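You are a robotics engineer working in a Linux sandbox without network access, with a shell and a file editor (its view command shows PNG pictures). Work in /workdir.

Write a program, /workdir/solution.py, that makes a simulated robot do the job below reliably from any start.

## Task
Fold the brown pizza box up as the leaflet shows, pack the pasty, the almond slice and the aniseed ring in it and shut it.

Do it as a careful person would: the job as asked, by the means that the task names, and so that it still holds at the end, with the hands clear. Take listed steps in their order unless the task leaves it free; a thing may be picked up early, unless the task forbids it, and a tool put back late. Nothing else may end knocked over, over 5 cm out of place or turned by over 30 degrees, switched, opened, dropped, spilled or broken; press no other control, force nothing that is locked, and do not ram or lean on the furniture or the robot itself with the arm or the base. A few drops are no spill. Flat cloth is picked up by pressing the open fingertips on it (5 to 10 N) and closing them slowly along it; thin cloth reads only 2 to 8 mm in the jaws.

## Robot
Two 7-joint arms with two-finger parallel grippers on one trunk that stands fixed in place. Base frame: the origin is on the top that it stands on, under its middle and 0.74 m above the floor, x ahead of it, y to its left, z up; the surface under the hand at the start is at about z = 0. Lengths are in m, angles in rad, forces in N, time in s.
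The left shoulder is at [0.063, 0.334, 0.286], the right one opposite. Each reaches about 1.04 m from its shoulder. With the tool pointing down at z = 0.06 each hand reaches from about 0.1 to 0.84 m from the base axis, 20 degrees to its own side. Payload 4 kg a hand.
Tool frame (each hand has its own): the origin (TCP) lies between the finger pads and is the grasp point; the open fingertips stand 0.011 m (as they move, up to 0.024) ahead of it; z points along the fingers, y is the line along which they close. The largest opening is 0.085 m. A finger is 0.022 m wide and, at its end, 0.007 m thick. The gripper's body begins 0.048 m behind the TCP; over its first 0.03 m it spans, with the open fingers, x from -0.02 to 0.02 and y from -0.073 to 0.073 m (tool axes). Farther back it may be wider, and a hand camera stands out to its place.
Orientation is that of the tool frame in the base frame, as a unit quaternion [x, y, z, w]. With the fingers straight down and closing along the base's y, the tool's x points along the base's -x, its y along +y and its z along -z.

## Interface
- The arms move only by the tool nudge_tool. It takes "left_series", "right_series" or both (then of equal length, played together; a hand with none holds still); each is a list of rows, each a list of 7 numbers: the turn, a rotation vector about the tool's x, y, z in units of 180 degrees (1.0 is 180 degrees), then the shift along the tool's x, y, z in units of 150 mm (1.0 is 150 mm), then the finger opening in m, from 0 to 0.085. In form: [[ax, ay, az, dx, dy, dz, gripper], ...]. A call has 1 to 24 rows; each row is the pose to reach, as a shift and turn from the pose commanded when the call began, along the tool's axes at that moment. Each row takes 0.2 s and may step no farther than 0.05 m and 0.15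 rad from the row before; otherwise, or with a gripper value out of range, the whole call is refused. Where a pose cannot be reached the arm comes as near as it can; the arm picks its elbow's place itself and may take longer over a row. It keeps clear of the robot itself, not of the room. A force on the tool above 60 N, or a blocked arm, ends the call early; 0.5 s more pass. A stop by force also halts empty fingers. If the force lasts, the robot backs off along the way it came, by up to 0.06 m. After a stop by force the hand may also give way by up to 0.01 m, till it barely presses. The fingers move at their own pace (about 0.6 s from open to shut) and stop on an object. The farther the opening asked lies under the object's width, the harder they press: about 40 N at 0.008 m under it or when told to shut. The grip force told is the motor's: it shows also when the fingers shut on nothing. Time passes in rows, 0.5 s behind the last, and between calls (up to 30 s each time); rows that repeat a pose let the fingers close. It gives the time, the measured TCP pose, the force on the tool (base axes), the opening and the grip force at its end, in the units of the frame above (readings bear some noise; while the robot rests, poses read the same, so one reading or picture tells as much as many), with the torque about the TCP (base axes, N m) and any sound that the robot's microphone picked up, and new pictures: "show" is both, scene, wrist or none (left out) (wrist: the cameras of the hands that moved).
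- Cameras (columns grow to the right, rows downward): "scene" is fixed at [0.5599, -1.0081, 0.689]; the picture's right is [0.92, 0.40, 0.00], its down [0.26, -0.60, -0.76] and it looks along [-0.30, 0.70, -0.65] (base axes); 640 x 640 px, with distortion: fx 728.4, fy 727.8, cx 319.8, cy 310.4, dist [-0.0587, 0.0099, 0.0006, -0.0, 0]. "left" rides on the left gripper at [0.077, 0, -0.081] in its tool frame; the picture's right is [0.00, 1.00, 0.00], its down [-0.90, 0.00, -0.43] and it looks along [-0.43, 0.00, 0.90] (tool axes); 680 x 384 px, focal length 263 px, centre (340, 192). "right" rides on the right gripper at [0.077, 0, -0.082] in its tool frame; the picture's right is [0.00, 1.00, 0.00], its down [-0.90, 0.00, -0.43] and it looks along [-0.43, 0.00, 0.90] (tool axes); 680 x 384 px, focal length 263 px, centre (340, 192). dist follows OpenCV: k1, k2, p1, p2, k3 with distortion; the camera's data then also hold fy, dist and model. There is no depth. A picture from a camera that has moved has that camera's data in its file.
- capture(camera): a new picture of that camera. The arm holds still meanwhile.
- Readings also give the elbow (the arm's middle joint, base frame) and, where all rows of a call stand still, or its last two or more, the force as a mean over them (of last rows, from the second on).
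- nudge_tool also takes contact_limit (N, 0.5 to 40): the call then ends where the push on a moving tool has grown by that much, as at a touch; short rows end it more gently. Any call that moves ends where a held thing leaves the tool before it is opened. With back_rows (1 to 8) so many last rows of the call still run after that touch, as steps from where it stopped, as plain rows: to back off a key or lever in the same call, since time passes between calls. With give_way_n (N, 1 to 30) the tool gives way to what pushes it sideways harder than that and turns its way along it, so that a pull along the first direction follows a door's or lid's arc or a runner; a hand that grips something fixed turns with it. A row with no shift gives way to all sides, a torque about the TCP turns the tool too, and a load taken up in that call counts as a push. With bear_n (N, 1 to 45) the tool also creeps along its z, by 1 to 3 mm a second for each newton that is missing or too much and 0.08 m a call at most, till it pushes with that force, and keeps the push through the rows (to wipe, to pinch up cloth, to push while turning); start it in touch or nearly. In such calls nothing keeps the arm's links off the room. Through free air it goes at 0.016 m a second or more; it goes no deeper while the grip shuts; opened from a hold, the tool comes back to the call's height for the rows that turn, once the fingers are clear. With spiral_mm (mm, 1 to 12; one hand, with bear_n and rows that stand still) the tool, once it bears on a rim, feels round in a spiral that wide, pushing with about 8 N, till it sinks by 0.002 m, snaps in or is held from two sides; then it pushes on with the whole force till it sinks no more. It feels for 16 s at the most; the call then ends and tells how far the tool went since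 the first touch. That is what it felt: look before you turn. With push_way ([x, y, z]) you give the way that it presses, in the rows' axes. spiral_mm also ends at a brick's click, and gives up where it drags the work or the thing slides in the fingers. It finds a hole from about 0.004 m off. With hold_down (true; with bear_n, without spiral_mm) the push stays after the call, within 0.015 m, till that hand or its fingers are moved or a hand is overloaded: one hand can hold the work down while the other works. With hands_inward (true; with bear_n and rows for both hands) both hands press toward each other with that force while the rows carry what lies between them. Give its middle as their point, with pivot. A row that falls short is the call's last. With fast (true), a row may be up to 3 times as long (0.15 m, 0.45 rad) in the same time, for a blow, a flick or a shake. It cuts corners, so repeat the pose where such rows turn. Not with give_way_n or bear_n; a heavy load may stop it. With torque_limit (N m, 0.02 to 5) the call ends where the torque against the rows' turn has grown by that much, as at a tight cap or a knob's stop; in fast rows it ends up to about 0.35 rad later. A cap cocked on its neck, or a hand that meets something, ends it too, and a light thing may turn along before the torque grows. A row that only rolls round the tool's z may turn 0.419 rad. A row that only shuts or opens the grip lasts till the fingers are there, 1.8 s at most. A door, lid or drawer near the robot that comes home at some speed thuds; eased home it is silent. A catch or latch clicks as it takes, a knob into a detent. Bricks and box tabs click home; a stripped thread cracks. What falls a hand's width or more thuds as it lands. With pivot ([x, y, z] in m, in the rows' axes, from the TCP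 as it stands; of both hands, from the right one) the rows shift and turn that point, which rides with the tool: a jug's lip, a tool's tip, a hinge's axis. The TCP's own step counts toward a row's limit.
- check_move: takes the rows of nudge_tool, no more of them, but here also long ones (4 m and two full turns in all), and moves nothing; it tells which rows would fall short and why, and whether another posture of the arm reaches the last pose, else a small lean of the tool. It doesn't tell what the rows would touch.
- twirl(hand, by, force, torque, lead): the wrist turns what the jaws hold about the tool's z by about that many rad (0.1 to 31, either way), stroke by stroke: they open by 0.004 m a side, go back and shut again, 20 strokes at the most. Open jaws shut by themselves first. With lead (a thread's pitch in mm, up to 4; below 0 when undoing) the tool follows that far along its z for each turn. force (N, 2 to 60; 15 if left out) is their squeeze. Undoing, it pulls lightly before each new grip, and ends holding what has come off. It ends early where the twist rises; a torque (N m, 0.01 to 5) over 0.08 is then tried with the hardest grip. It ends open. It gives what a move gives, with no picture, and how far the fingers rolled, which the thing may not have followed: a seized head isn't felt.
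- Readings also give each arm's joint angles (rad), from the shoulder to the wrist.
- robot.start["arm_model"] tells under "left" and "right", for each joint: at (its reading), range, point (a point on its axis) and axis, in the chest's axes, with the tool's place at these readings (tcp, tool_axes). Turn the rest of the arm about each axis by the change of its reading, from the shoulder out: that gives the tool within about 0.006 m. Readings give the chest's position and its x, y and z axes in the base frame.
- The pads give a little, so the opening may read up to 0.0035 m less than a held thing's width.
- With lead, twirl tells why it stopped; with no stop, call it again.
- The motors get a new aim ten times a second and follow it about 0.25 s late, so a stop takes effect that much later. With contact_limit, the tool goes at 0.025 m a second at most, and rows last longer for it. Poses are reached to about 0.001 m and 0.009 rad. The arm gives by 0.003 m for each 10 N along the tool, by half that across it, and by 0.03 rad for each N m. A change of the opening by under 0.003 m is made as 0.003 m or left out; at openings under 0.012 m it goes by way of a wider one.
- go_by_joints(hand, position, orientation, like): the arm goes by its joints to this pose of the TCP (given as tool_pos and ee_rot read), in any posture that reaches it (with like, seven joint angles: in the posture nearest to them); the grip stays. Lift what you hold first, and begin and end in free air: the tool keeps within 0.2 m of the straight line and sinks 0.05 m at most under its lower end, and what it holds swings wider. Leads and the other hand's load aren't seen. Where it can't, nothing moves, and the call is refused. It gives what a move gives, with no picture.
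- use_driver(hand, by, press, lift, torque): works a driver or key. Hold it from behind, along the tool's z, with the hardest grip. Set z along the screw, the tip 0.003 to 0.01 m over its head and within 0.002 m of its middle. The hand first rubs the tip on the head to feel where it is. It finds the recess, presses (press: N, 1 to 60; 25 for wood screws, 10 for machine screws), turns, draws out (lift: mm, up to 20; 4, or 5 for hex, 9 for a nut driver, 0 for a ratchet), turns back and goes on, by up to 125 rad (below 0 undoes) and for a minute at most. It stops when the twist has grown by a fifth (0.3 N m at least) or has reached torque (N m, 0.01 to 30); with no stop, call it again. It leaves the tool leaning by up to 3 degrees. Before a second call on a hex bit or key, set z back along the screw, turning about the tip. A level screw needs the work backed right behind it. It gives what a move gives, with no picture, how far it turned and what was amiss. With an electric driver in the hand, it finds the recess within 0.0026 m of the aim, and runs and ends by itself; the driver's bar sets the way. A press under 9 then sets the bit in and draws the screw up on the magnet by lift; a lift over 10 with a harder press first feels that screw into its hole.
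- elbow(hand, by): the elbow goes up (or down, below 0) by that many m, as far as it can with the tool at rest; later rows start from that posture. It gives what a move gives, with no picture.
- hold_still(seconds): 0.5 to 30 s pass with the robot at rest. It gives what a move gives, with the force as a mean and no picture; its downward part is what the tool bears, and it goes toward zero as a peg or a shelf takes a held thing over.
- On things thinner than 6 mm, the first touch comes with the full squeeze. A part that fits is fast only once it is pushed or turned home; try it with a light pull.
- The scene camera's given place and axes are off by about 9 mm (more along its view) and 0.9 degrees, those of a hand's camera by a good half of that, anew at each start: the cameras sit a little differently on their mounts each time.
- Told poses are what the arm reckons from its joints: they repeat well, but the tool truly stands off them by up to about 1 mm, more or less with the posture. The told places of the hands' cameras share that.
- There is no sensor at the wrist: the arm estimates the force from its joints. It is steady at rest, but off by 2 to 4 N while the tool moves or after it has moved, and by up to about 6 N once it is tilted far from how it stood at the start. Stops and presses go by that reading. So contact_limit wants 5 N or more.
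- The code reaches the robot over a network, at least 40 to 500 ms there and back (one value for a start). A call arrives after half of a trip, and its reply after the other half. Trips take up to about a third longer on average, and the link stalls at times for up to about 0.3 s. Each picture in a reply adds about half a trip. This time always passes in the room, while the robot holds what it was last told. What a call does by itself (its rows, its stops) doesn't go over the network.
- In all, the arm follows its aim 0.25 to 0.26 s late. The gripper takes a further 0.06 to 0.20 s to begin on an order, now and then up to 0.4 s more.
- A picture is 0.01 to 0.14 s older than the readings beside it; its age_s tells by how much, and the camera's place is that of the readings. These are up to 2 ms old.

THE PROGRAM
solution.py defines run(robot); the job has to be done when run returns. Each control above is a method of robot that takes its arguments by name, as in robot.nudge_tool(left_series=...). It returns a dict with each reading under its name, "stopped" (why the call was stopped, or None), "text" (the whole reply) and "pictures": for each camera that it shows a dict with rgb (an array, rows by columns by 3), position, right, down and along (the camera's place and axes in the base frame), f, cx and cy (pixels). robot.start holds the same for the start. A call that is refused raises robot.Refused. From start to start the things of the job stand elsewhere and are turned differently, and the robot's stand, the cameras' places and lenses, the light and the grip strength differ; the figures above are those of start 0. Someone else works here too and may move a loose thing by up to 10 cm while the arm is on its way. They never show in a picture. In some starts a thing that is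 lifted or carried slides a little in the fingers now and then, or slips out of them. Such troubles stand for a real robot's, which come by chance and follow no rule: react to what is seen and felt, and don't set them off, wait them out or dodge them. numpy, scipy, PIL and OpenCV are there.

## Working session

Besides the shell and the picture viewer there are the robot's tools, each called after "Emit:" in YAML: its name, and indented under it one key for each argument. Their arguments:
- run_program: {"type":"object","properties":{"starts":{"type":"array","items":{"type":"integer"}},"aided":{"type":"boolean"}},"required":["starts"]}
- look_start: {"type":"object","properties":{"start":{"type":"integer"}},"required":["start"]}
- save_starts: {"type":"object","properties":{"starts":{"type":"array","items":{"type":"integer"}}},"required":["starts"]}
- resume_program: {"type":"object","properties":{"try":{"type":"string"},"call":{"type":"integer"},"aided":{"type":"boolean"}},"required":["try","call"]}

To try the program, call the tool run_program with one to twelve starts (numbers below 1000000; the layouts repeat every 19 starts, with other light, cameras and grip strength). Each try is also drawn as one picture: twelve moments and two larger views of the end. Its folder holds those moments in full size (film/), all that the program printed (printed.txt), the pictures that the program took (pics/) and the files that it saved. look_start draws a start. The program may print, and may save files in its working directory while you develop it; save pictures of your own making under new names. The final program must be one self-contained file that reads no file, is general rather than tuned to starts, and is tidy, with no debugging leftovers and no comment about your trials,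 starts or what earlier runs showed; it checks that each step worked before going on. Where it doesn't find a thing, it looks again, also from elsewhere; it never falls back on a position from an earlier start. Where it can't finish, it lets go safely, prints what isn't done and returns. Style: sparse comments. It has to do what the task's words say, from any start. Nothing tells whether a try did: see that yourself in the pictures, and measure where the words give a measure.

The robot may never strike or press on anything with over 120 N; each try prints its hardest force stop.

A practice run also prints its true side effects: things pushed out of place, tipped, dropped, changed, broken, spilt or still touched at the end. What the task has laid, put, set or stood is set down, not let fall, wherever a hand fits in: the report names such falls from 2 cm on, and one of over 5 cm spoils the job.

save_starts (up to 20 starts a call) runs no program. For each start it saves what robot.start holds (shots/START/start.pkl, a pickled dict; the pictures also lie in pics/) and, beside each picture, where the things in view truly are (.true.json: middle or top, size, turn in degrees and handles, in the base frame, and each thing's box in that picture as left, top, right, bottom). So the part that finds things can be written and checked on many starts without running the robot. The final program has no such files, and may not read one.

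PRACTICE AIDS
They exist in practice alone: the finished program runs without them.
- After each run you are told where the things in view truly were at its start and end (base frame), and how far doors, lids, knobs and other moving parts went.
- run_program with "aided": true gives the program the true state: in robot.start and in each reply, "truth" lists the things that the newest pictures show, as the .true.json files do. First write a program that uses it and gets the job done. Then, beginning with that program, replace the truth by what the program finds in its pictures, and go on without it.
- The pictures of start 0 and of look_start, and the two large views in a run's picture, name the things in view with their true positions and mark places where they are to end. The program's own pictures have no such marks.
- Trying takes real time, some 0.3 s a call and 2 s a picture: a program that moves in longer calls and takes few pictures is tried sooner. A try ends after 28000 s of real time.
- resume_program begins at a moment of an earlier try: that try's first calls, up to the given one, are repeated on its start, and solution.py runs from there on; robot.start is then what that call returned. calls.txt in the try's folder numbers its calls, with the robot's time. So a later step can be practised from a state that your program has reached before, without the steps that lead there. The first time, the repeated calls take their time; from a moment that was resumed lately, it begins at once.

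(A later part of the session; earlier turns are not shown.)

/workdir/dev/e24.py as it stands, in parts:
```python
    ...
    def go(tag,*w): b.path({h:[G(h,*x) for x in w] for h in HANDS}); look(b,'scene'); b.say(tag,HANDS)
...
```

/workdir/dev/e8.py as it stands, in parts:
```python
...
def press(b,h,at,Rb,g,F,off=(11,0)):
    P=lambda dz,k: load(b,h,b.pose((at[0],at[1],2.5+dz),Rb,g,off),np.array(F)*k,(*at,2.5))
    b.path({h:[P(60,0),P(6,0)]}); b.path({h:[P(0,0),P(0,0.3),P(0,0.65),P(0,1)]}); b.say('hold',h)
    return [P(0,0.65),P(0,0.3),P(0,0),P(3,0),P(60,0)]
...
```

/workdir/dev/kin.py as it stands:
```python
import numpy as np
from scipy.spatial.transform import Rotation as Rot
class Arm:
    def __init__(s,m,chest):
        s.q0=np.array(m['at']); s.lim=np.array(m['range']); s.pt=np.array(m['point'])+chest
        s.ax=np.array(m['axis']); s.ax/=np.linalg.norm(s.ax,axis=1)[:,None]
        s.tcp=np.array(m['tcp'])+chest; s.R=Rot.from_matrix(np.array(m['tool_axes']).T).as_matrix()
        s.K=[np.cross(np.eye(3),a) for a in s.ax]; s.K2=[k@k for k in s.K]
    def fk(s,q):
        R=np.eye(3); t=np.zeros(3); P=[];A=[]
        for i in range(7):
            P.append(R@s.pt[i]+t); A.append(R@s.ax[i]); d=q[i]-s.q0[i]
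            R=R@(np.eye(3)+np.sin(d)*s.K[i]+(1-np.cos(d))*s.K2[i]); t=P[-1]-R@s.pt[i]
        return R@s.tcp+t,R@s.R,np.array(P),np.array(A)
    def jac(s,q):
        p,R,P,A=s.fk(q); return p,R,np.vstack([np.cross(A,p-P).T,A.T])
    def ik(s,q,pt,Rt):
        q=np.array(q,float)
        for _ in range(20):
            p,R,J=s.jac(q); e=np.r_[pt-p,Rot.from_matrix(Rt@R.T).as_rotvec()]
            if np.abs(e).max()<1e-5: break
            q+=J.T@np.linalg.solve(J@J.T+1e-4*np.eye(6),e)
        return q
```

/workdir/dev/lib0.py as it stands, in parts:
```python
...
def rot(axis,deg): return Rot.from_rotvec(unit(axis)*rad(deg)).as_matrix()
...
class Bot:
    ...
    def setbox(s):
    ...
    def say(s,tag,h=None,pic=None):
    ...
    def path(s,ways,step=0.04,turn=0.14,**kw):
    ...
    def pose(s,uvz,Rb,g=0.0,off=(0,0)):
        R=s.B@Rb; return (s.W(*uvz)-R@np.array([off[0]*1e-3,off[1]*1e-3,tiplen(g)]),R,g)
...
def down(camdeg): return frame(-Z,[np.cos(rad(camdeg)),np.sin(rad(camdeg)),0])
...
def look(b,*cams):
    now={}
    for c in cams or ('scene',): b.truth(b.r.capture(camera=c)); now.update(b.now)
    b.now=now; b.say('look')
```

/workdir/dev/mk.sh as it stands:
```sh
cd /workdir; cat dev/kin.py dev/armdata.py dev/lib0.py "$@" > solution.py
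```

Emit:
resume_program:
  try: "033_start1"
  call: 201
  aided: true

```text
start 1: the program ran to its end; ended at 414 s after 29 calls; force stops 0; side effects: none; picture: runs/034_start1/film.png
truly, at the start (base frame, m): brown pizza box middle [0.345, -0.419, 0.002], turned 17.0 degrees; pasty middle [0.609, -0.513, 0.023], turned 137.0 degrees; brown pizza box inside top [0.344, -0.417, 0.003], turned 17.0 degrees; almond slice middle [0.553, -0.574, 0.023], turned 137.0 degrees; aniseed ring middle [0.495, -0.637, 0.022], turned 137.0 degrees; brown pizza box inner wall middle [0.391, -0.567, 0.002], turned to 0.0 degrees (shut 90.0, open 0.0); baking board middle [0.553, -0.574, 0.006], turned 137.0 degrees; brown pizza box wall top middle [0.384, -0.546, 0.002], turned to 0.0 degrees (shut 90.0, open 0.0); brown pizza box right front ear middle [0.478, -0.494, 0.002], turned to 0.0 degrees (shut 90.0, open 0.0); brown pizza box front wall middle [0.377, -0.525, 0.002], turned to -0.0 degrees (shut 90.0, open 0.0); brown pizza box lid flap middle [0.251, -0.116, 0.002], turned to 0.0 degrees (shut 90.0, open 0.0); brown pizza box right lid wing middle [0.372, -0.181, 0.002], turned to 0.0 degrees (shut 90.0, open 0.0); brown pizza box leaflet middle [0.563, -0.186, 0.133], turned -50.0 degrees; brown pizza box left front ear middle [0.277, -0.557, 0.002], turned to 0.0 degrees (shut 90.0, open 0.0); brown pizza box right side middle [0.446, -0.387, 0.002], turned to 0.0 degrees (shut 90.0, open 0.0); brown pizza box lid middle [0.28, -0.212, 0.002], turned to 0.0 degrees (shut 90.0, open 0.0)
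truly, at the end (base frame, m): brown pizza box middle [0.338, -0.438, 0.002], turned 15.0 degrees; brown pizza box inside top [0.337, -0.436, 0.003], turned 15.0 degrees; brown pizza box lid middle [0.337, -0.433, 0.036], turned to 92.2 degrees (shut 90.0, open 0.0); brown pizza box back wall middle [0.314, -0.349, 0.021], turned to 90.0 degrees (shut 90.0, open 0.0); brown pizza box wall top middle [0.361, -0.523, 0.039], turned to 93.6 degrees (shut 90.0, open 0.0); brown pizza box right lid wing middle [0.417, -0.413, 0.022], turned to 87.0 degrees (shut 90.0, open 0.0); brown pizza box left lid wing middle [0.257, -0.456, 0.022], turned to 87.0 degrees (shut 90.0, open 0.0); brown pizza box right side middle [0.422, -0.415, 0.021], turned to 89.8 degrees (shut 90.0, open 0.0); brown pizza box left side middle [0.254, -0.46, 0.021], turned to 89.8 degrees (shut 90.0, open 0.0); brown pizza box lid flap middle [0.359, -0.515, 0.018], turned to 94.3 degrees (shut 90.0, open 0.0); brown pizza box inner wall middle [0.36, -0.52, 0.02], turned to 85.4 degrees (shut 90.0, open 0.0); brown pizza box front wall middle [0.362, -0.526, 0.021], turned to 89.2 degrees (shut 90.0, open 0.0); baking board middle [0.553, -0.574, 0.006], turned 137.0 degrees; brown pizza box leaflet middle [0.564, -0.185, 0.133], turned -50.0 degrees
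truly, parts that move: brown pizza box inner wall turns from 90 (shut) to 0 (open) degrees: 0 at the start, 0 to 85.4 on the way, 85.4 at the end; brown pizza box wall top turns from 90 (shut) to 0 (open) degrees: 0 at the start, 0 to 93.7 on the way, 93.6 at the end; brown pizza box right front ear turns from 90 (shut) to 0 (open) degrees: 0 at the start, 0 to 0 on the way, 0 at the end; brown pizza box front wall turns from 90 (shut) to 0 (open) degrees: -0 at the start, -0 to 89.2 on the way, 89.2 at the end; brown pizza box lid flap turns from 90 (shut) to 0 (open) degrees: 0 at the start, 0 to 94.7 on the way, 94.3 at the end; brown pizza box right lid wing turns from 90 (shut) to 0 (open) degrees: 0 at the start, 0 to 93.6 on the way, 87 at the end; brown pizza box left front ear turns from 90 (shut) to 0 (open) degrees: 0 at the start, 0 to 0 on the way, 0 at the end; brown pizza box right side turns from 90 (shut) to 0 (open) degrees: 0 at the start, 0 to 90.6 on the way, 89.8 at the end
=94 fw=89 rbe=87 lbe=86 rs=90 ls=91 bw=41 lid=27 flap=94 rw=53 lw=52 box[-0.  0.  2.] y17.0 t0
357s pre:  box[-0.  0.  2.] y17.0 t0 | l tip[130.2 156.8 160.9] F[-0.2 -0.  -0.2] g0.0 | r tip[-129.7  161.6  177.5] F[ 1.1 -0.6  0.7] g0.0 right hand out of reach, approached as far as the arm can: row 14 (row 14: the arm would meet the robot's body; short by 0.018 m and 0.0 rad)
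359s look: rw=57 lw=55 box[-0.  0.  2.] y17.0 t0 right hand out of reach, approached as far as the arm can: row 1 (row 1: joint 4 at its end (1 is at the shoulder); short by 0.005 m and 0.0 rad)
359s tuck:  box[-0.  0.  2.] y17.0 t0 | l tip[104.8 157.9 161.4] F[ 1.2 -0.4 -1. ] g0.0 | r tip[-109.4  161.4  163.2] F[-0.1 -0.4 -0.1] g0.0 right hand out of reach, approached as far as the arm can: row 1 (row 1: joint 4 at its end (1 is at the shoulder); short by 0.005 m and 0.0 rad)
361s look: bw=56 lid=38 rw=92 lw=95 box[-0.9 -2.9  2. ] y16.0 t0
361s c0:  box[-0.9 -2.9  2. ] y16.0 t0 | l tip[ 92.8  77.4 171. ] F[ 4.9  0.9 -0.9] g0.0 | r tip[-92.6  81.7 170.2] F[-5.9  0.7  2.7] g0.0
364s look: lbe=88 bw=69 lid=52 box[-1.1 -7.   2. ] y17.0 t0
364s c1:  box[-1.1 -7.   2. ] y17.0 t0 | l tip[ 92.    8.4 146.1] F[ 6.  -0.1  0.8] g0.0 | r tip[-92.6  11.5 146.4] F[-5.3 -1.3  0.8] g0.0
365s look: bw=79 lid=66 rw=94 lw=98 box[-0.2 -7.3  2. ] y16.0 t0
365s c2:  box[-0.2 -7.3  2. ] y16.0 t0 | l tip[ 91.3 -36.8 102.6] F[6.7 0.7 0.5] g0.0 | r tip[-92.4 -33.3 102.2] F[-5.  -1.   0.6] g0.0
369s look: rbe=89 bw=82 lid=69 rw=87 lw=87 box[-11.3  -5.9   2. ] y15.0 t0 left hand out of reach, approached as far as the arm can: row 2 (row 2: joint 4 at its end (1 is at the shoulder); short by 0.025 m and 0.0 rad)
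369s c3:  box[-11.3  -5.9   2. ] y15.0 t0 | l tip[ 85.2 -46.4  78.1] F[ 0.   0.  -1.1] g0.0 | r tip[-89.3 -50.3  55.8] F[ 1.2 -0.6  0.2] g0.0 left hand out of reach, approached as far as the arm can: row 2 (row 2: joint 4 at its end (1 is at the shoulder); short by 0.025 m and 0.0 rad)
370s rel:  box[-11.3  -5.9   2. ] y15.0 t0 | l tip[ 86.8 -49.1  67.9] F[ 0.6 -0.8  0.1] g0.0 | r tip[-91.6 -50.2  56.1] F[ 1.7 -0.9  0.6] g0.0 left hand out of reach, approached as far as the arm can: row 1 (row 1: joint 4 at its end (1 is at the shoulder); short by 0.013 m and 0.0 rad)
381s 82: bw=91 lid=82 box[ 0.  -0.6  2. ] y15.0 t0 | l tip[  0.3 -43.8  63.7] F[-1.   0.3  1.8] g0.0
382s 90: lid=92 box[ 0.  -0.6  2. ] y15.0 t0 | l tip[ -0.1 -44.2  42.2] F[-0.  -2.8  4.7] g0.0
413s look: iw=85 box[ 0.  -0.6  2. ] y15.0 t0
```

```bash
cd /workdir
cat > dev/e22.py <<'E'
def run(robot):
    b=Bot(robot)
    R=down(-90); g=0.085
    b.path({'right':[(b.p['right']+Z*0.05,b.R['right'],g),b.pose((0,0,120),R,g)]})
    for F,t in ((4,0),(15,0),(6,20)):
        R=rot(X,t)@down(-90); b.setbox()
        up=press(b,'right',(0,0),R,g,(0,0,-F),off=(11*(t>0),0))
        p0,R0=b.p['right'],b.R['right']
        b.go('right',p0+b.V*0.03,R0,step=0.005); look(b); b.say('v30','right')
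        b.go('right',p0,R0,step=0.005); look(b); b.say('back','right')
        b.path({'right':up})
E
sh dev/mk.sh dev/e3.py dev/e8.py dev/e22.py
```

```text
(no output)
```

Emit:
run_program:
  starts: [13,4]
  aided: true

```text
start 13: the program ran to its end; ended at 40 s after 23 calls; force stops 0; side effects: none; picture: runs/035_start13/film.png
truly, at the start (base frame, m): brown pizza box middle [0.275, -0.416, 0.002], turned 19.0 degrees; pasty middle [0.527, -0.6, 0.023], turned -44.0 degrees; brown pizza box inside top [0.274, -0.415, 0.003], turned 19.0 degrees; almond slice middle [0.584, -0.54, 0.023], turned -44.0 degrees; aniseed ring middle [0.643, -0.479, 0.022], turned -44.0 degrees; brown pizza box leaflet middle [0.442, -0.115, 0.133], turned -51.0 degrees; brown pizza box right front ear middle [0.411, -0.488, 0.002], turned to 0.0 degrees (shut 90.0, open 0.0); baking board middle [0.584, -0.54, 0.006], turned -44.0 degrees; brown pizza box right side middle [0.375, -0.382, 0.002], turned to 0.0 degrees (shut 90.0, open 0.0); brown pizza box front wall middle [0.31, -0.521, 0.002], turned to -0.0 degrees (shut 90.0, open 0.0); brown pizza box wall top middle [0.318, -0.542, 0.002], turned to 0.0 degrees (shut 90.0, open 0.0); brown pizza box inner wall middle [0.325, -0.563, 0.002], turned to 0.0 degrees (shut 90.0, open 0.0); brown pizza box right lid wing middle [0.295, -0.178, 0.002], turned to 0.0 degrees (shut 90.0, open 0.0); brown pizza box right back ear middle [0.339, -0.278, 0.002], turned to 0.0 degrees (shut 90.0, open 0.0); brown pizza box left front ear middle [0.211, -0.556, 0.002], turned to 0.0 degrees (shut 90.0, open 0.0); brown pizza box lid flap middle [0.172, -0.116, 0.002], turned to 0.0 degrees (shut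 90.0, open 0.0)
truly, at the end (base frame, m): brown pizza box middle [0.273, -0.416, 0.002], turned 19.0 degrees; pasty middle [0.527, -0.6, 0.023], turned -44.0 degrees; brown pizza box inside top [0.272, -0.414, 0.003], turned 19.0 degrees; almond slice middle [0.584, -0.54, 0.023], turned -44.0 degrees; aniseed ring middle [0.643, -0.479, 0.022], turned -44.0 degrees; brown pizza box back wall middle [0.238, -0.311, 0.002], turned to 0.0 degrees (shut 90.0, open 0.0); brown pizza box right side middle [0.373, -0.383, 0.002], turned to 0.4 degrees (shut 90.0, open 0.0); brown pizza box left side middle [0.173, -0.45, 0.002], turned to 0.3 degrees (shut 90.0, open 0.0); brown pizza box front wall middle [0.308, -0.521, 0.002], turned to 0.2 degrees (shut 90.0, open 0.0); brown pizza box wall top middle [0.315, -0.542, 0.002], turned to 0.0 degrees (shut 90.0, open 0.0); brown pizza box right back ear middle [0.338, -0.278, 0.002], turned to 0.3 degrees (shut 90.0, open 0.0); brown pizza box left back ear middle [0.138, -0.345, 0.002], turned to 0.3 degrees (shut 90.0, open 0.0); brown pizza box right front ear middle [0.408, -0.489, 0.002], turned to 0.2 degrees (shut 90.0, open 0.0); brown pizza box left front ear middle [0.209, -0.555, 0.002], turned to 0.3 degrees (shut 90.0, open 0.0); brown pizza box inner wall middle [0.322, -0.563, 0.002], turned to 0.0 degrees (shut 90.0, open 0.0); brown pizza box lid middle [0.204, -0.211, 0.002], turned to -0.0 degrees (shut 90.0, open 0.0)
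truly, parts that move: brown pizza box right front ear turns from 90 (shut) to 0 (open) degrees: 0 at the start, 0 to 0.2 on the way, 0.2 at the end; brown pizza box right side turns from 90 (shut) to 0 (open) degrees: 0 at the start, 0 to 0.4 on the way, 0.4 at the end; brown pizza box front wall turns from 90 (shut) to 0 (open) degrees: -0 at the start, -0 to 0.2 on the way, 0.2 at the end; brown pizza box wall top turns from 90 (shut) to 0 (open) degrees: 0 at the start, 0 to 0 on the way, 0 at the end; brown pizza box inner wall turns from 90 (shut) to 0 (open) degrees: 0 at the start, 0 to 0 on the way, 0 at the end; brown pizza box right lid wing turns from 90 (shut) to 0 (open) degrees: 0 at the start, 0 to 0 on the way, 0 at the end; brown pizza box right back ear turns from 90 (shut) to 0 (open) degrees: 0 at the start, 0 to 0.3 on the way, 0.3 at the end; brown pizza box left front ear turns from 90 (shut) to 0 (open) degrees: 0 at the start, 0 to 0.3 on the way, 0.3 at the end
12s hold:  box[0.3 0.1 2. ] y19.0 t0 | r tip[ 0.  -0.6  2.6] F[-1.8 -0.7  3.4] g85.3
14s v30:  box[0.6 1.1 2. ] y19.0 t0 | r tip[1.4 2.9 2.8] F[-2.  -0.7  4. ] g85.6 right hand out of reach, approached as far as the arm can: row 2 (row 2: joint 4 at its end (1 is at the shoulder); short by 0.006 m and 0.0 rad)
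15s back:  box[0.3 0.1 2. ] y19.0 t0 | r tip[0.6 2.3 2.5] F[-0.9  2.1  7.5] g85.3
22s hold:  box[ 0.1 -0.3  2. ] y19.0 t0 | r tip[0.6 0.3 2.3] F[-1.6 -0.6 19.2] g85.6
23s v30:  box[-0.5  1.   2. ] y19.0 t0 | r tip[1.  1.5 2.4] F[-1.4 -8.  15. ] g85.6 right hand out of reach, approached as far as the arm can: row 2 (row 2: joint 4 at its end (1 is at the shoulder); short by 0.007 m and 0.0 rad)
25s back:  box[-0.5  1.   2. ] y19.0 t0 | r tip[1.  1.7 2.3] F[-0.7 -2.8 29.5] g85.9
31s hold:  box[-0.3 -0.1  2. ] y19.0 t0 | r tip[ 0.2 13.8  6. ] F[-0.8  0.5 23.9] g85.6
33s v30:  box[-1.1 19.2  2. ] y19.0 t0 | r tip[-0.4 40.2  4.7] F[-1.5 -8.1 13.2] g88.0
36s back:  box[-1.5 -0.7  2. ] y19.0 t0 | r tip[-0.9 14.4  4.1] F[-0.5  3.  11.8] g88.0

start 4: the program ran to its end; ended at 35 s after 23 calls; force stops 0; side effects: none; picture: runs/035_start4/film.png
truly, at the start (base frame, m): brown pizza box middle [0.279, -0.443, 0.002], turned 69.0 degrees; pasty middle [0.542, -0.549, 0.023], turned 134.0 degrees; brown pizza box inside top [0.278, -0.442, 0.003], turned 69.0 degrees; almond slice middle [0.482, -0.607, 0.023], turned 134.0 degrees; aniseed ring middle [0.421, -0.666, 0.022], turned 134.0 degrees; baking board middle [0.482, -0.607, 0.006], turned 134.0 degrees; brown pizza box left front ear middle [0.346, -0.581, 0.002], turned to 0.0 degrees (shut 90.0, open 0.0); brown pizza box inner wall middle [0.424, -0.498, 0.002], turned to 0.0 degrees (shut 90.0, open 0.0); brown pizza box wall top middle [0.404, -0.49, 0.002], turned to 0.0 degrees (shut 90.0, open 0.0); brown pizza box front wall middle [0.383, -0.482, 0.002], turned to -0.0 degrees (shut 90.0, open 0.0); brown pizza box leaflet middle [0.562, -0.206, 0.133], turned -54.0 degrees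; brown pizza box left side middle [0.242, -0.542, 0.002], turned to 0.0 degrees (shut 90.0, open 0.0); brown pizza box right front ear middle [0.421, -0.384, 0.002], turned to 0.0 degrees (shut 90.0, open 0.0); brown pizza box right side middle [0.317, -0.344, 0.002], turned to 0.0 degrees (shut 90.0, open 0.0); brown pizza box right back ear middle [0.214, -0.305, 0.002], turned to 0.0 degrees (shut 90.0, open 0.0); brown pizza box left back ear middle [0.139, -0.502, 0.002], turned to 0.0 degrees (shut 90.0, open 0.0)
truly, at the end (base frame, m): brown pizza box middle [0.282, -0.444, 0.002], turned 69.0 degrees; pasty middle [0.542, -0.549, 0.023], turned 134.0 degrees; brown pizza box inside top [0.28, -0.443, 0.003], turned 69.0 degrees; almond slice middle [0.482, -0.607, 0.023], turned 134.0 degrees; aniseed ring middle [0.421, -0.666, 0.022], turned 134.0 degrees; brown pizza box back wall middle [0.178, -0.404, 0.002], turned to 0.0 degrees (shut 90.0, open 0.0); brown pizza box left side middle [0.244, -0.543, 0.002], turned to 0.3 degrees (shut 90.0, open 0.0); brown pizza box right side middle [0.319, -0.345, 0.002], turned to 0.3 degrees (shut 90.0, open 0.0); brown pizza box front wall middle [0.385, -0.483, 0.002], turned to 0.1 degrees (shut 90.0, open 0.0); brown pizza box wall top middle [0.406, -0.491, 0.002], turned to -0.0 degrees (shut 90.0, open 0.0); brown pizza box left back ear middle [0.141, -0.503, 0.002], turned to 0.4 degrees (shut 90.0, open 0.0); brown pizza box right back ear middle [0.216, -0.306, 0.002], turned to 0.2 degrees (shut 90.0, open 0.0); brown pizza box left front ear middle [0.348, -0.582, 0.002], turned to 0.1 degrees (shut 90.0, open 0.0); brown pizza box right front ear middle [0.423, -0.385, 0.002], turned to 0.0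 degrees (shut 90.0, open 0.0); brown pizza box inner wall middle [0.427, -0.499, 0.002], turned to -0.0 degrees (shut 90.0, open 0.0); brown pizza box lid middle [0.079, -0.367, 0.002], turned to -0.0 degrees (shut 90.0, open 0.0)
truly, parts that move: brown pizza box left front ear turns from 90 (shut) to 0 (open) degrees: 0 at the start, 0 to 0.1 on the way, 0.1 at the end; brown pizza box inner wall turns from 90 (shut) to 0 (open) degrees: 0 at the start, 0 to 0 on the way, -0 at the end; brown pizza box wall top turns from 90 (shut) to 0 (open) degrees: 0 at the start, 0 to 0 on the way, -0 at the end; brown pizza box front wall turns from 90 (shut) to 0 (open) degrees: -0 at the start, -0 to 0.1 on the way, 0.1 at the end; brown pizza box left side turns from 90 (shut) to 0 (open) degrees: 0 at the start, 0 to 0.3 on the way, 0.3 at the end; brown pizza box right front ear turns from 90 (shut) to 0 (open) degrees: 0 at the start, 0 to 0.1 on the way, 0 at the end; brown pizza box right side turns from 90 (shut) to 0 (open) degrees: 0 at the start, 0 to 0.3 on the way, 0.3 at the end; brown pizza box right back ear turns from 90 (shut) to 0 (open) degrees: 0 at the start, 0 to 0.2 on the way, 0.2 at the end
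8s hold:  box[-0.3  0.3  2. ] y69.0 t0 | r tip[-0.4 -0.5  2.7] F[ 2.  -1.2  5.4] g85.3
14s v30:  box[-0.   7.9  2. ] y69.0 t0 | r tip[-0.6 18.5  3. ] F[ 0.3 -0.6  3.8] g85.7 right hand out of reach, approached as far as the arm can: row 5 (row 5: joint 4 at its end (1 is at the shoulder); short by 0.007 m and 0.0 rad)
16s back:  box[ 0.5 -4.7  2. ] y69.0 t0 | r tip[0.2 1.2 2.8] F[-0.3  3.6  8.3] g86.0
20s hold:  box[-0.1  0.2  2. ] y69.0 t0 | r tip[ 0.5 -0.2  2.7] F[ 0.  -0.6 16.9] g85.7
22s v30:  box[ 0.1 14.1  2. ] y69.0 t0 | r tip[-0.  18.2  1.9] F[ 0.5 -7.3 12.4] g87.0 right hand out of reach, approached as far as the arm can: row 5 (row 5: joint 4 at its end (1 is at the shoulder); short by 0.004 m and 0.0 rad)
24s back:  box[-1.6  7.1  2. ] y69.0 t0 | r tip[-0.   8.1  1.4] F[ 0.5  9.2 22.6] g88.1
29s hold:  box[-0.1  0.2  2. ] y69.0 t0 | r tip[ 0.3 10.5  6.7] F[ 0.6 -1.5  6.9] g85.7
31s v30:  box[ 0.2 19.5  2. ] y69.0 t0 | r tip[ 0.  40.3  6.7] F[ 1.4 -4.6  5.5] g85.7
33s back:  box[-0.3 -2.   2. ] y69.0 t0 | r tip[-0.2 13.1  6.7] F[1.  3.1 7.4] g85.7
```

```bash
cd /workdir; ls -la dev; ls runs | tail -5
```

```text
total 144
drwxr-xr-x 2 agent agent 4096 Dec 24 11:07 .
drwxr-xr-x 7 agent agent 4096 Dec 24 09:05 ..
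-rw-r--r-- 1 agent agent 1593 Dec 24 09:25 armdata.py
-rw-r--r-- 1 agent agent 1374 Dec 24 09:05 e1.py
-rw-r--r-- 1 agent agent 1435 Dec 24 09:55 e10.py
-rw-r--r-- 1 agent agent 1898 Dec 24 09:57 e11.py
-rw-r--r-- 1 agent agent 2831 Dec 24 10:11 e12.py
-rw-r--r-- 1 agent agent  590 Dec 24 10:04 e13.py
-rw-r--r-- 1 agent agent  320 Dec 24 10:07 e14.py
-rw-r--r-- 1 agent agent 1867 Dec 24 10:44 e15.py
-rw-r--r-- 1 agent agent 2160 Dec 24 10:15 e16.py
-rw-r--r-- 1 agent agent 2703 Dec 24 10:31 e17.py
-rw-r--r-- 1 agent agent 1489 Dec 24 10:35 e18.py
-rw-r--r-- 1 agent agent 1880 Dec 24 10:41 e19.py
-rw-r--r-- 1 agent agent 1307 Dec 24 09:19 e2.py
-rw-r--r-- 1 agent agent 2096 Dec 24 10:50 e20.py
-rw-r--r-- 1 agent agent 4334 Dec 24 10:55 e21.py
-rw-r--r-- 1 agent agent  503 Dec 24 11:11 e22.py
-rw-r--r-- 1 agent agent 3083 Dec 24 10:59 e23.py
-rw-r--r-- 1 agent agent 1462 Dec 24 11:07 e24.py
-rw-r--r-- 1 agent agent 1682 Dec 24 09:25 e3.py
-rw-r--r-- 1 agent agent 1722 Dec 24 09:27 e4.py
-rw-r--r-- 1 agent agent 2319 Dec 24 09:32 e5.py
-rw-r--r-- 1 agent agent 2762 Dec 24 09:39 e6.py
-rw-r--r-- 1 agent agent  803 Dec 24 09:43 e7.py
-rw-r--r-- 1 agent agent 2767 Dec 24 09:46 e8.py
-rw-r--r-- 1 agent agent 2314 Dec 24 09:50 e9.py
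-rw-r--r-- 1 agent agent 1102 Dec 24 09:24 fitk.py
-rw-r--r-- 1 agent agent 1121 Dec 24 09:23 kin.py
-rw-r--r-- 1 agent agent 5717 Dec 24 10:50 lib0.py
-rw-r--r-- 1 agent agent 1898 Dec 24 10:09 maps.py
-rw-r--r-- 1 agent agent   74 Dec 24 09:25 mk.sh
-rw-r--r-- 1 agent agent  777 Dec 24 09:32 sheet.py
-rw-r--r-- 1 agent agent 1057 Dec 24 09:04 vis.py
032_start1
033_start1
034_start1
035_start13
035_start4
```

```bash
cd /workdir; cat dev/lib0.py; cat dev/kin.py; cat dev/vis.py; cat dev/mk.sh
```

```text
import numpy as np, cv2, json, pickle, time
from scipy.spatial.transform import Rotation as Rot
np.set_printoptions(precision=1,suppress=True,linewidth=200)
Z=np.array([0,0,1.]); HANDS=('left','right'); rad=np.radians
def unit(v):
    v=np.asarray(v,float); return v/np.linalg.norm(v)
def frame(z,x):
    z=unit(z); x=np.asarray(x,float); x=unit(x-z*(x@z)); return np.column_stack([x,np.cross(z,x),z])
def rot(axis,deg): return Rot.from_rotvec(unit(axis)*rad(deg)).as_matrix()
def tiplen(g): return 0.011+np.sqrt(0.0575**2-(g/2-0.0055)**2)-0.044
SH={'inner wall':'iw','wall top':'wt','front wall':'fw','right front ear':'rfe','left front ear':'lfe','right back ear':'rbe','left back ear':'lbe','right side':'rs','left side':'ls','back wall':'bw','lid':'lid','lid flap':'flap','right lid wing':'rw','left lid wing':'lw'}
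class Bot:
    def __init__(s,robot):
        s.r=robot; s.last=robot.start; s.p={}; s.R={}; s.g={}; s.T={}; s.log=[]
        for h in HANDS: s.sync(h); s.g[h]=min(0.085,max(0,robot.start[h+'_finger_gap']))
        s.truth(); s.setbox()
    def sync(s,h):
        s.p[h]=np.array(s.last[h+'_tool_pos']); s.R[h]=Rot.from_quat(s.last[h+'_ee_rot']).as_matrix()
    def truth(s,r=None):
        r=r or s.last
        s.now={t['name'].replace('brown pizza box ',''):t for t in r.get('truth',[])}; s.T.update(s.now)
    def setbox(s):
        B=s.T['brown pizza box']; s.o=np.array([*B['centre'][:2],0]); a=rad(B['yaw'])
        PV={'right side':(86.5,0),'left side':(-86.5,0),'front wall':(0,-91.5),'back wall':(0,91.5)}
        A=[(0,0)];Q=[B['centre'][:2]]
        for n,v in PV.items():
            if n in s.now: A.append(v); Q.append(s.now[n]['pivot'][:2])
        if len(A)>2:
            A=np.array(A)@[1e-3,1e-3j]; Q=np.array(Q)@[1,1j]
            a=np.angle(np.sum((Q-Q.mean())*np.conj(A-A.mean()))); o=Q.mean()-A.mean()*np.exp(1j*a); s.o=np.array([o.real,o.imag,0])
        s.B=rot(Z,np.degrees(a)); s.U,s.V=s.B[:,0],s.B[:,1]
    def W(s,u,v,z): return s.o+s.B@np.array([u,v,z])*1e-3
    def loc(s,p): return s.B.T@(np.array(p)-s.o)*1e3
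    def say(s,tag,h=None,pic=None):
        if pic: s.truth(s.r.capture(camera=pic))
        t=' '.join(f"{SH[n]}={s.now[n]['now']:.0f}" for n in SH if n in s.now and abs(s.now[n]['now']-s.__dict__.setdefault('seen',{}).get(n,0))>1.5 and not s.seen.update({n:s.now[n]['now']}))
        B=s.now.get('brown pizza box')
        if B: t+=f" box{s.loc(B['centre'])} y{B['yaw']} t{B['tilt']}"
        for k in ([h] if isinstance(h,str) else h or []):
            g=s.last[k+'_finger_gap']; R=Rot.from_quat(s.last[k+'_ee_rot']).as_matrix()
            t+=f" | {k[0]} tip{s.loc(s.last[k+'_tool_pos']+R[:,2]*tiplen(g))} F{s.B.T@s.last[k+'_ft_force']} g{g*1e3:.1f}"
        ex=[l for l in s.last['text'].split('\n') if not l.startswith(('t:','left_','right_','chest','left joints','right joints'))]
        if tag!="look" or t[0]!=" ": print(f"{s.last['t']:.0f}s {tag}: {t}",*ex)
    def path(s,ways,step=0.04,turn=0.14,**kw):
        hs=list(ways); cur={h:(s.p[h],s.R[h],s.g[h]) for h in hs}; out={h:[] for h in hs}
        for k in range(len(ways[hs[0]])):
            n=1
            for h in hs:
                p,R,g=ways[h][k]; p0,R0,g0=cur[h]
                n=max(n,int(np.ceil(max(np.linalg.norm(p-p0)/step,Rot.from_matrix(R0.T@R).magnitude()/turn)-1e-6)))
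            for h in hs:
                p,R,g=ways[h][k]; p0,R0,g0=cur[h]; rv=Rot.from_matrix(R0.T@R).as_rotvec()
                out[h]+=[(p0+(p-p0)*j/n,R0@Rot.from_rotvec(rv*j/n).as_matrix(),g) for j in range(1,n+1)]; cur[h]=(p,R,g)
        i=-24
        while i+24<len(out[hs[0]]):
            i+=24
            a={}
            for h in hs:
                p0,A=s.p[h],s.R[h]
                a[h+'_series']=[[float(v) for v in [*(Rot.from_matrix(A.T@Q).as_rotvec()/np.pi),*(A.T@(q-p0)/0.15),g]] for q,Q,g in out[h][i:i+24]]
            s.last=s.r.nudge_tool(**a,**kw); s.truth()
            for h in hs: s.p[h],s.R[h],s.g[h]=out[h][i:i+24][-1]
            s.log.append({k:v for k,v in s.last.items() if k!='pictures'}|{'way':{h:out[h][i:i+24] for h in hs}}); pickle.dump(s.log,open('log.pkl','wb'))
            if s.last['stopped'] or 'bear_n' in kw or 'out of reach' in s.last['text']:
                for h in (HANDS if s.last['stopped'] else hs): s.sync(h)
                if s.last['stopped'] and 'held thing left' not in s.last['text'] and 'contact_limit' not in kw: s.say('STOP',hs); raise SystemError
                if 'held thing left' not in s.last['text']: break
                i+=int(s.last['text'].split('stopped in row ')[1].split()[0])-25
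        return s.last
    def go(s,h,p=None,R=None,g=None,**kw):
        p=s.p[h] if p is None else np.asarray(p,float); R=s.R[h] if R is None else R; g=s.g[h] if g is None else g
        return s.path({h:[(p,R,g)]},**kw)
    def pose(s,uvz,Rb,g=0.0,off=(0,0)):
        R=s.B@Rb; return (s.W(*uvz)-R@np.array([off[0]*1e-3,off[1]*1e-3,tiplen(g)]),R,g)
    def wait(s,t): s.last=s.r.hold_still(seconds=t); s.truth()
def down(camdeg): return frame(-Z,[np.cos(rad(camdeg)),np.sin(rad(camdeg)),0])
X=np.array([1.,0,0]); Y=np.array([0,1.,0])
def load(b,h,pose,F,at):
    p,R,g=pose; F=b.B@np.array(F,float); z=R[:,2]
    if not hasattr(b,'arm'): b.arm={k:Arm(ARM[k],np.array([0,0,0.2859])) for k in HANDS}
    J=b.arm[h].jac(b.last[h+'_joint angles'])[2]; W=np.r_[F,np.cross(b.W(*at)-p,F)]
    e=J@(np.array([.8,1,1.2,.8,2,2.8,2])*1e-3*(J.T@W)); m=0.004*(W[3:]+np.cross(z*0.14,F))
    e+=np.r_[0.28e-3*z*(z@F)+np.cross(m,z*0.14),0.0116*W[3:]+m]
    return p+e[:3],Rot.from_rotvec(e[3:]).as_matrix()@R,g
def look(b,*cams):
    now={}
    for c in cams or ('scene',): b.truth(b.r.capture(camera=c)); now.update(b.now)
    b.now=now; b.say('look')
import numpy as np
from scipy.spatial.transform import Rotation as Rot
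class Arm:
    def __init__(s,m,chest):
        s.q0=np.array(m['at']); s.lim=np.array(m['range']); s.pt=np.array(m['point'])+chest
        s.ax=np.array(m['axis']); s.ax/=np.linalg.norm(s.ax,axis=1)[:,None]
        s.tcp=np.array(m['tcp'])+chest; s.R=Rot.from_matrix(np.array(m['tool_axes']).T).as_matrix()
        s.K=[np.cross(np.eye(3),a) for a in s.ax]; s.K2=[k@k for k in s.K]
    def fk(s,q):
        R=np.eye(3); t=np.zeros(3); P=[];A=[]
        for i in range(7):
            P.append(R@s.pt[i]+t); A.append(R@s.ax[i]); d=q[i]-s.q0[i]
            R=R@(np.eye(3)+np.sin(d)*s.K[i]+(1-np.cos(d))*s.K2[i]); t=P[-1]-R@s.pt[i]
        return R@s.tcp+t,R@s.R,np.array(P),np.array(A)
    def jac(s,q):
        p,R,P,A=s.fk(q); return p,R,np.vstack([np.cross(A,p-P).T,A.T])
    def ik(s,q,pt,Rt):
        q=np.array(q,float)
        for _ in range(20):
            p,R,J=s.jac(q); e=np.r_[pt-p,Rot.from_matrix(Rt@R.T).as_rotvec()]
            if np.abs(e).max()<1e-5: break
            q+=J.T@np.linalg.solve(J@J.T+1e-4*np.eye(6),e)
        return q
import numpy as np, cv2, json, pickle
def proj(c,P):
    d=np.asarray(P,float)-np.array(c['position']); z=d@np.array(c['along'])
    x=d@np.array(c['right'])/z; y=d@np.array(c['down'])/z
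    if c.get('dist') is not None:
        k1,k2,p1,p2,k3=c['dist']; r=x*x+y*y; s=1+k1*r+k2*r*r+k3*r**3
        x,y=x*s+2*p1*x*y+p2*(r+2*x*x),y*s+p1*(r+2*y*y)+2*p2*x*y
    uv=np.stack([c['f']*x+c['cx'],c.get('fy',c['f'])*y+c['cy']],-1)
    uv[z<0.01]=-1e4
    return uv
def ortho(c,img,o,yaw,ur,vr,res,z):
    u=np.arange(ur[0],ur[1],res); v=np.arange(vr[1],vr[0],-res); U,V=np.meshgrid(u,v)
    P=np.stack([o[0]+U*np.cos(yaw)-V*np.sin(yaw),o[1]+U*np.sin(yaw)+V*np.cos(yaw),U*0+z],-1)
    uv=proj(c,P).astype(np.float32)-0.5
    return cv2.remap(img,uv[...,0],uv[...,1],cv2.INTER_CUBIC)
def load(f):
    return json.load(open(f[:-4]+'.json')),cv2.imread(f)
def truth(s):
    th={}
    for c in ['scene','left','right']:
        for t in json.load(open(f'/workdir/shots/{s}/pics/000_{c}.true.json'))['things']: th[t['name'].replace('brown pizza box ','')]=t
    return th
cd /workdir; cat dev/kin.py dev/armdata.py dev/lib0.py "$@" > solution.py
```

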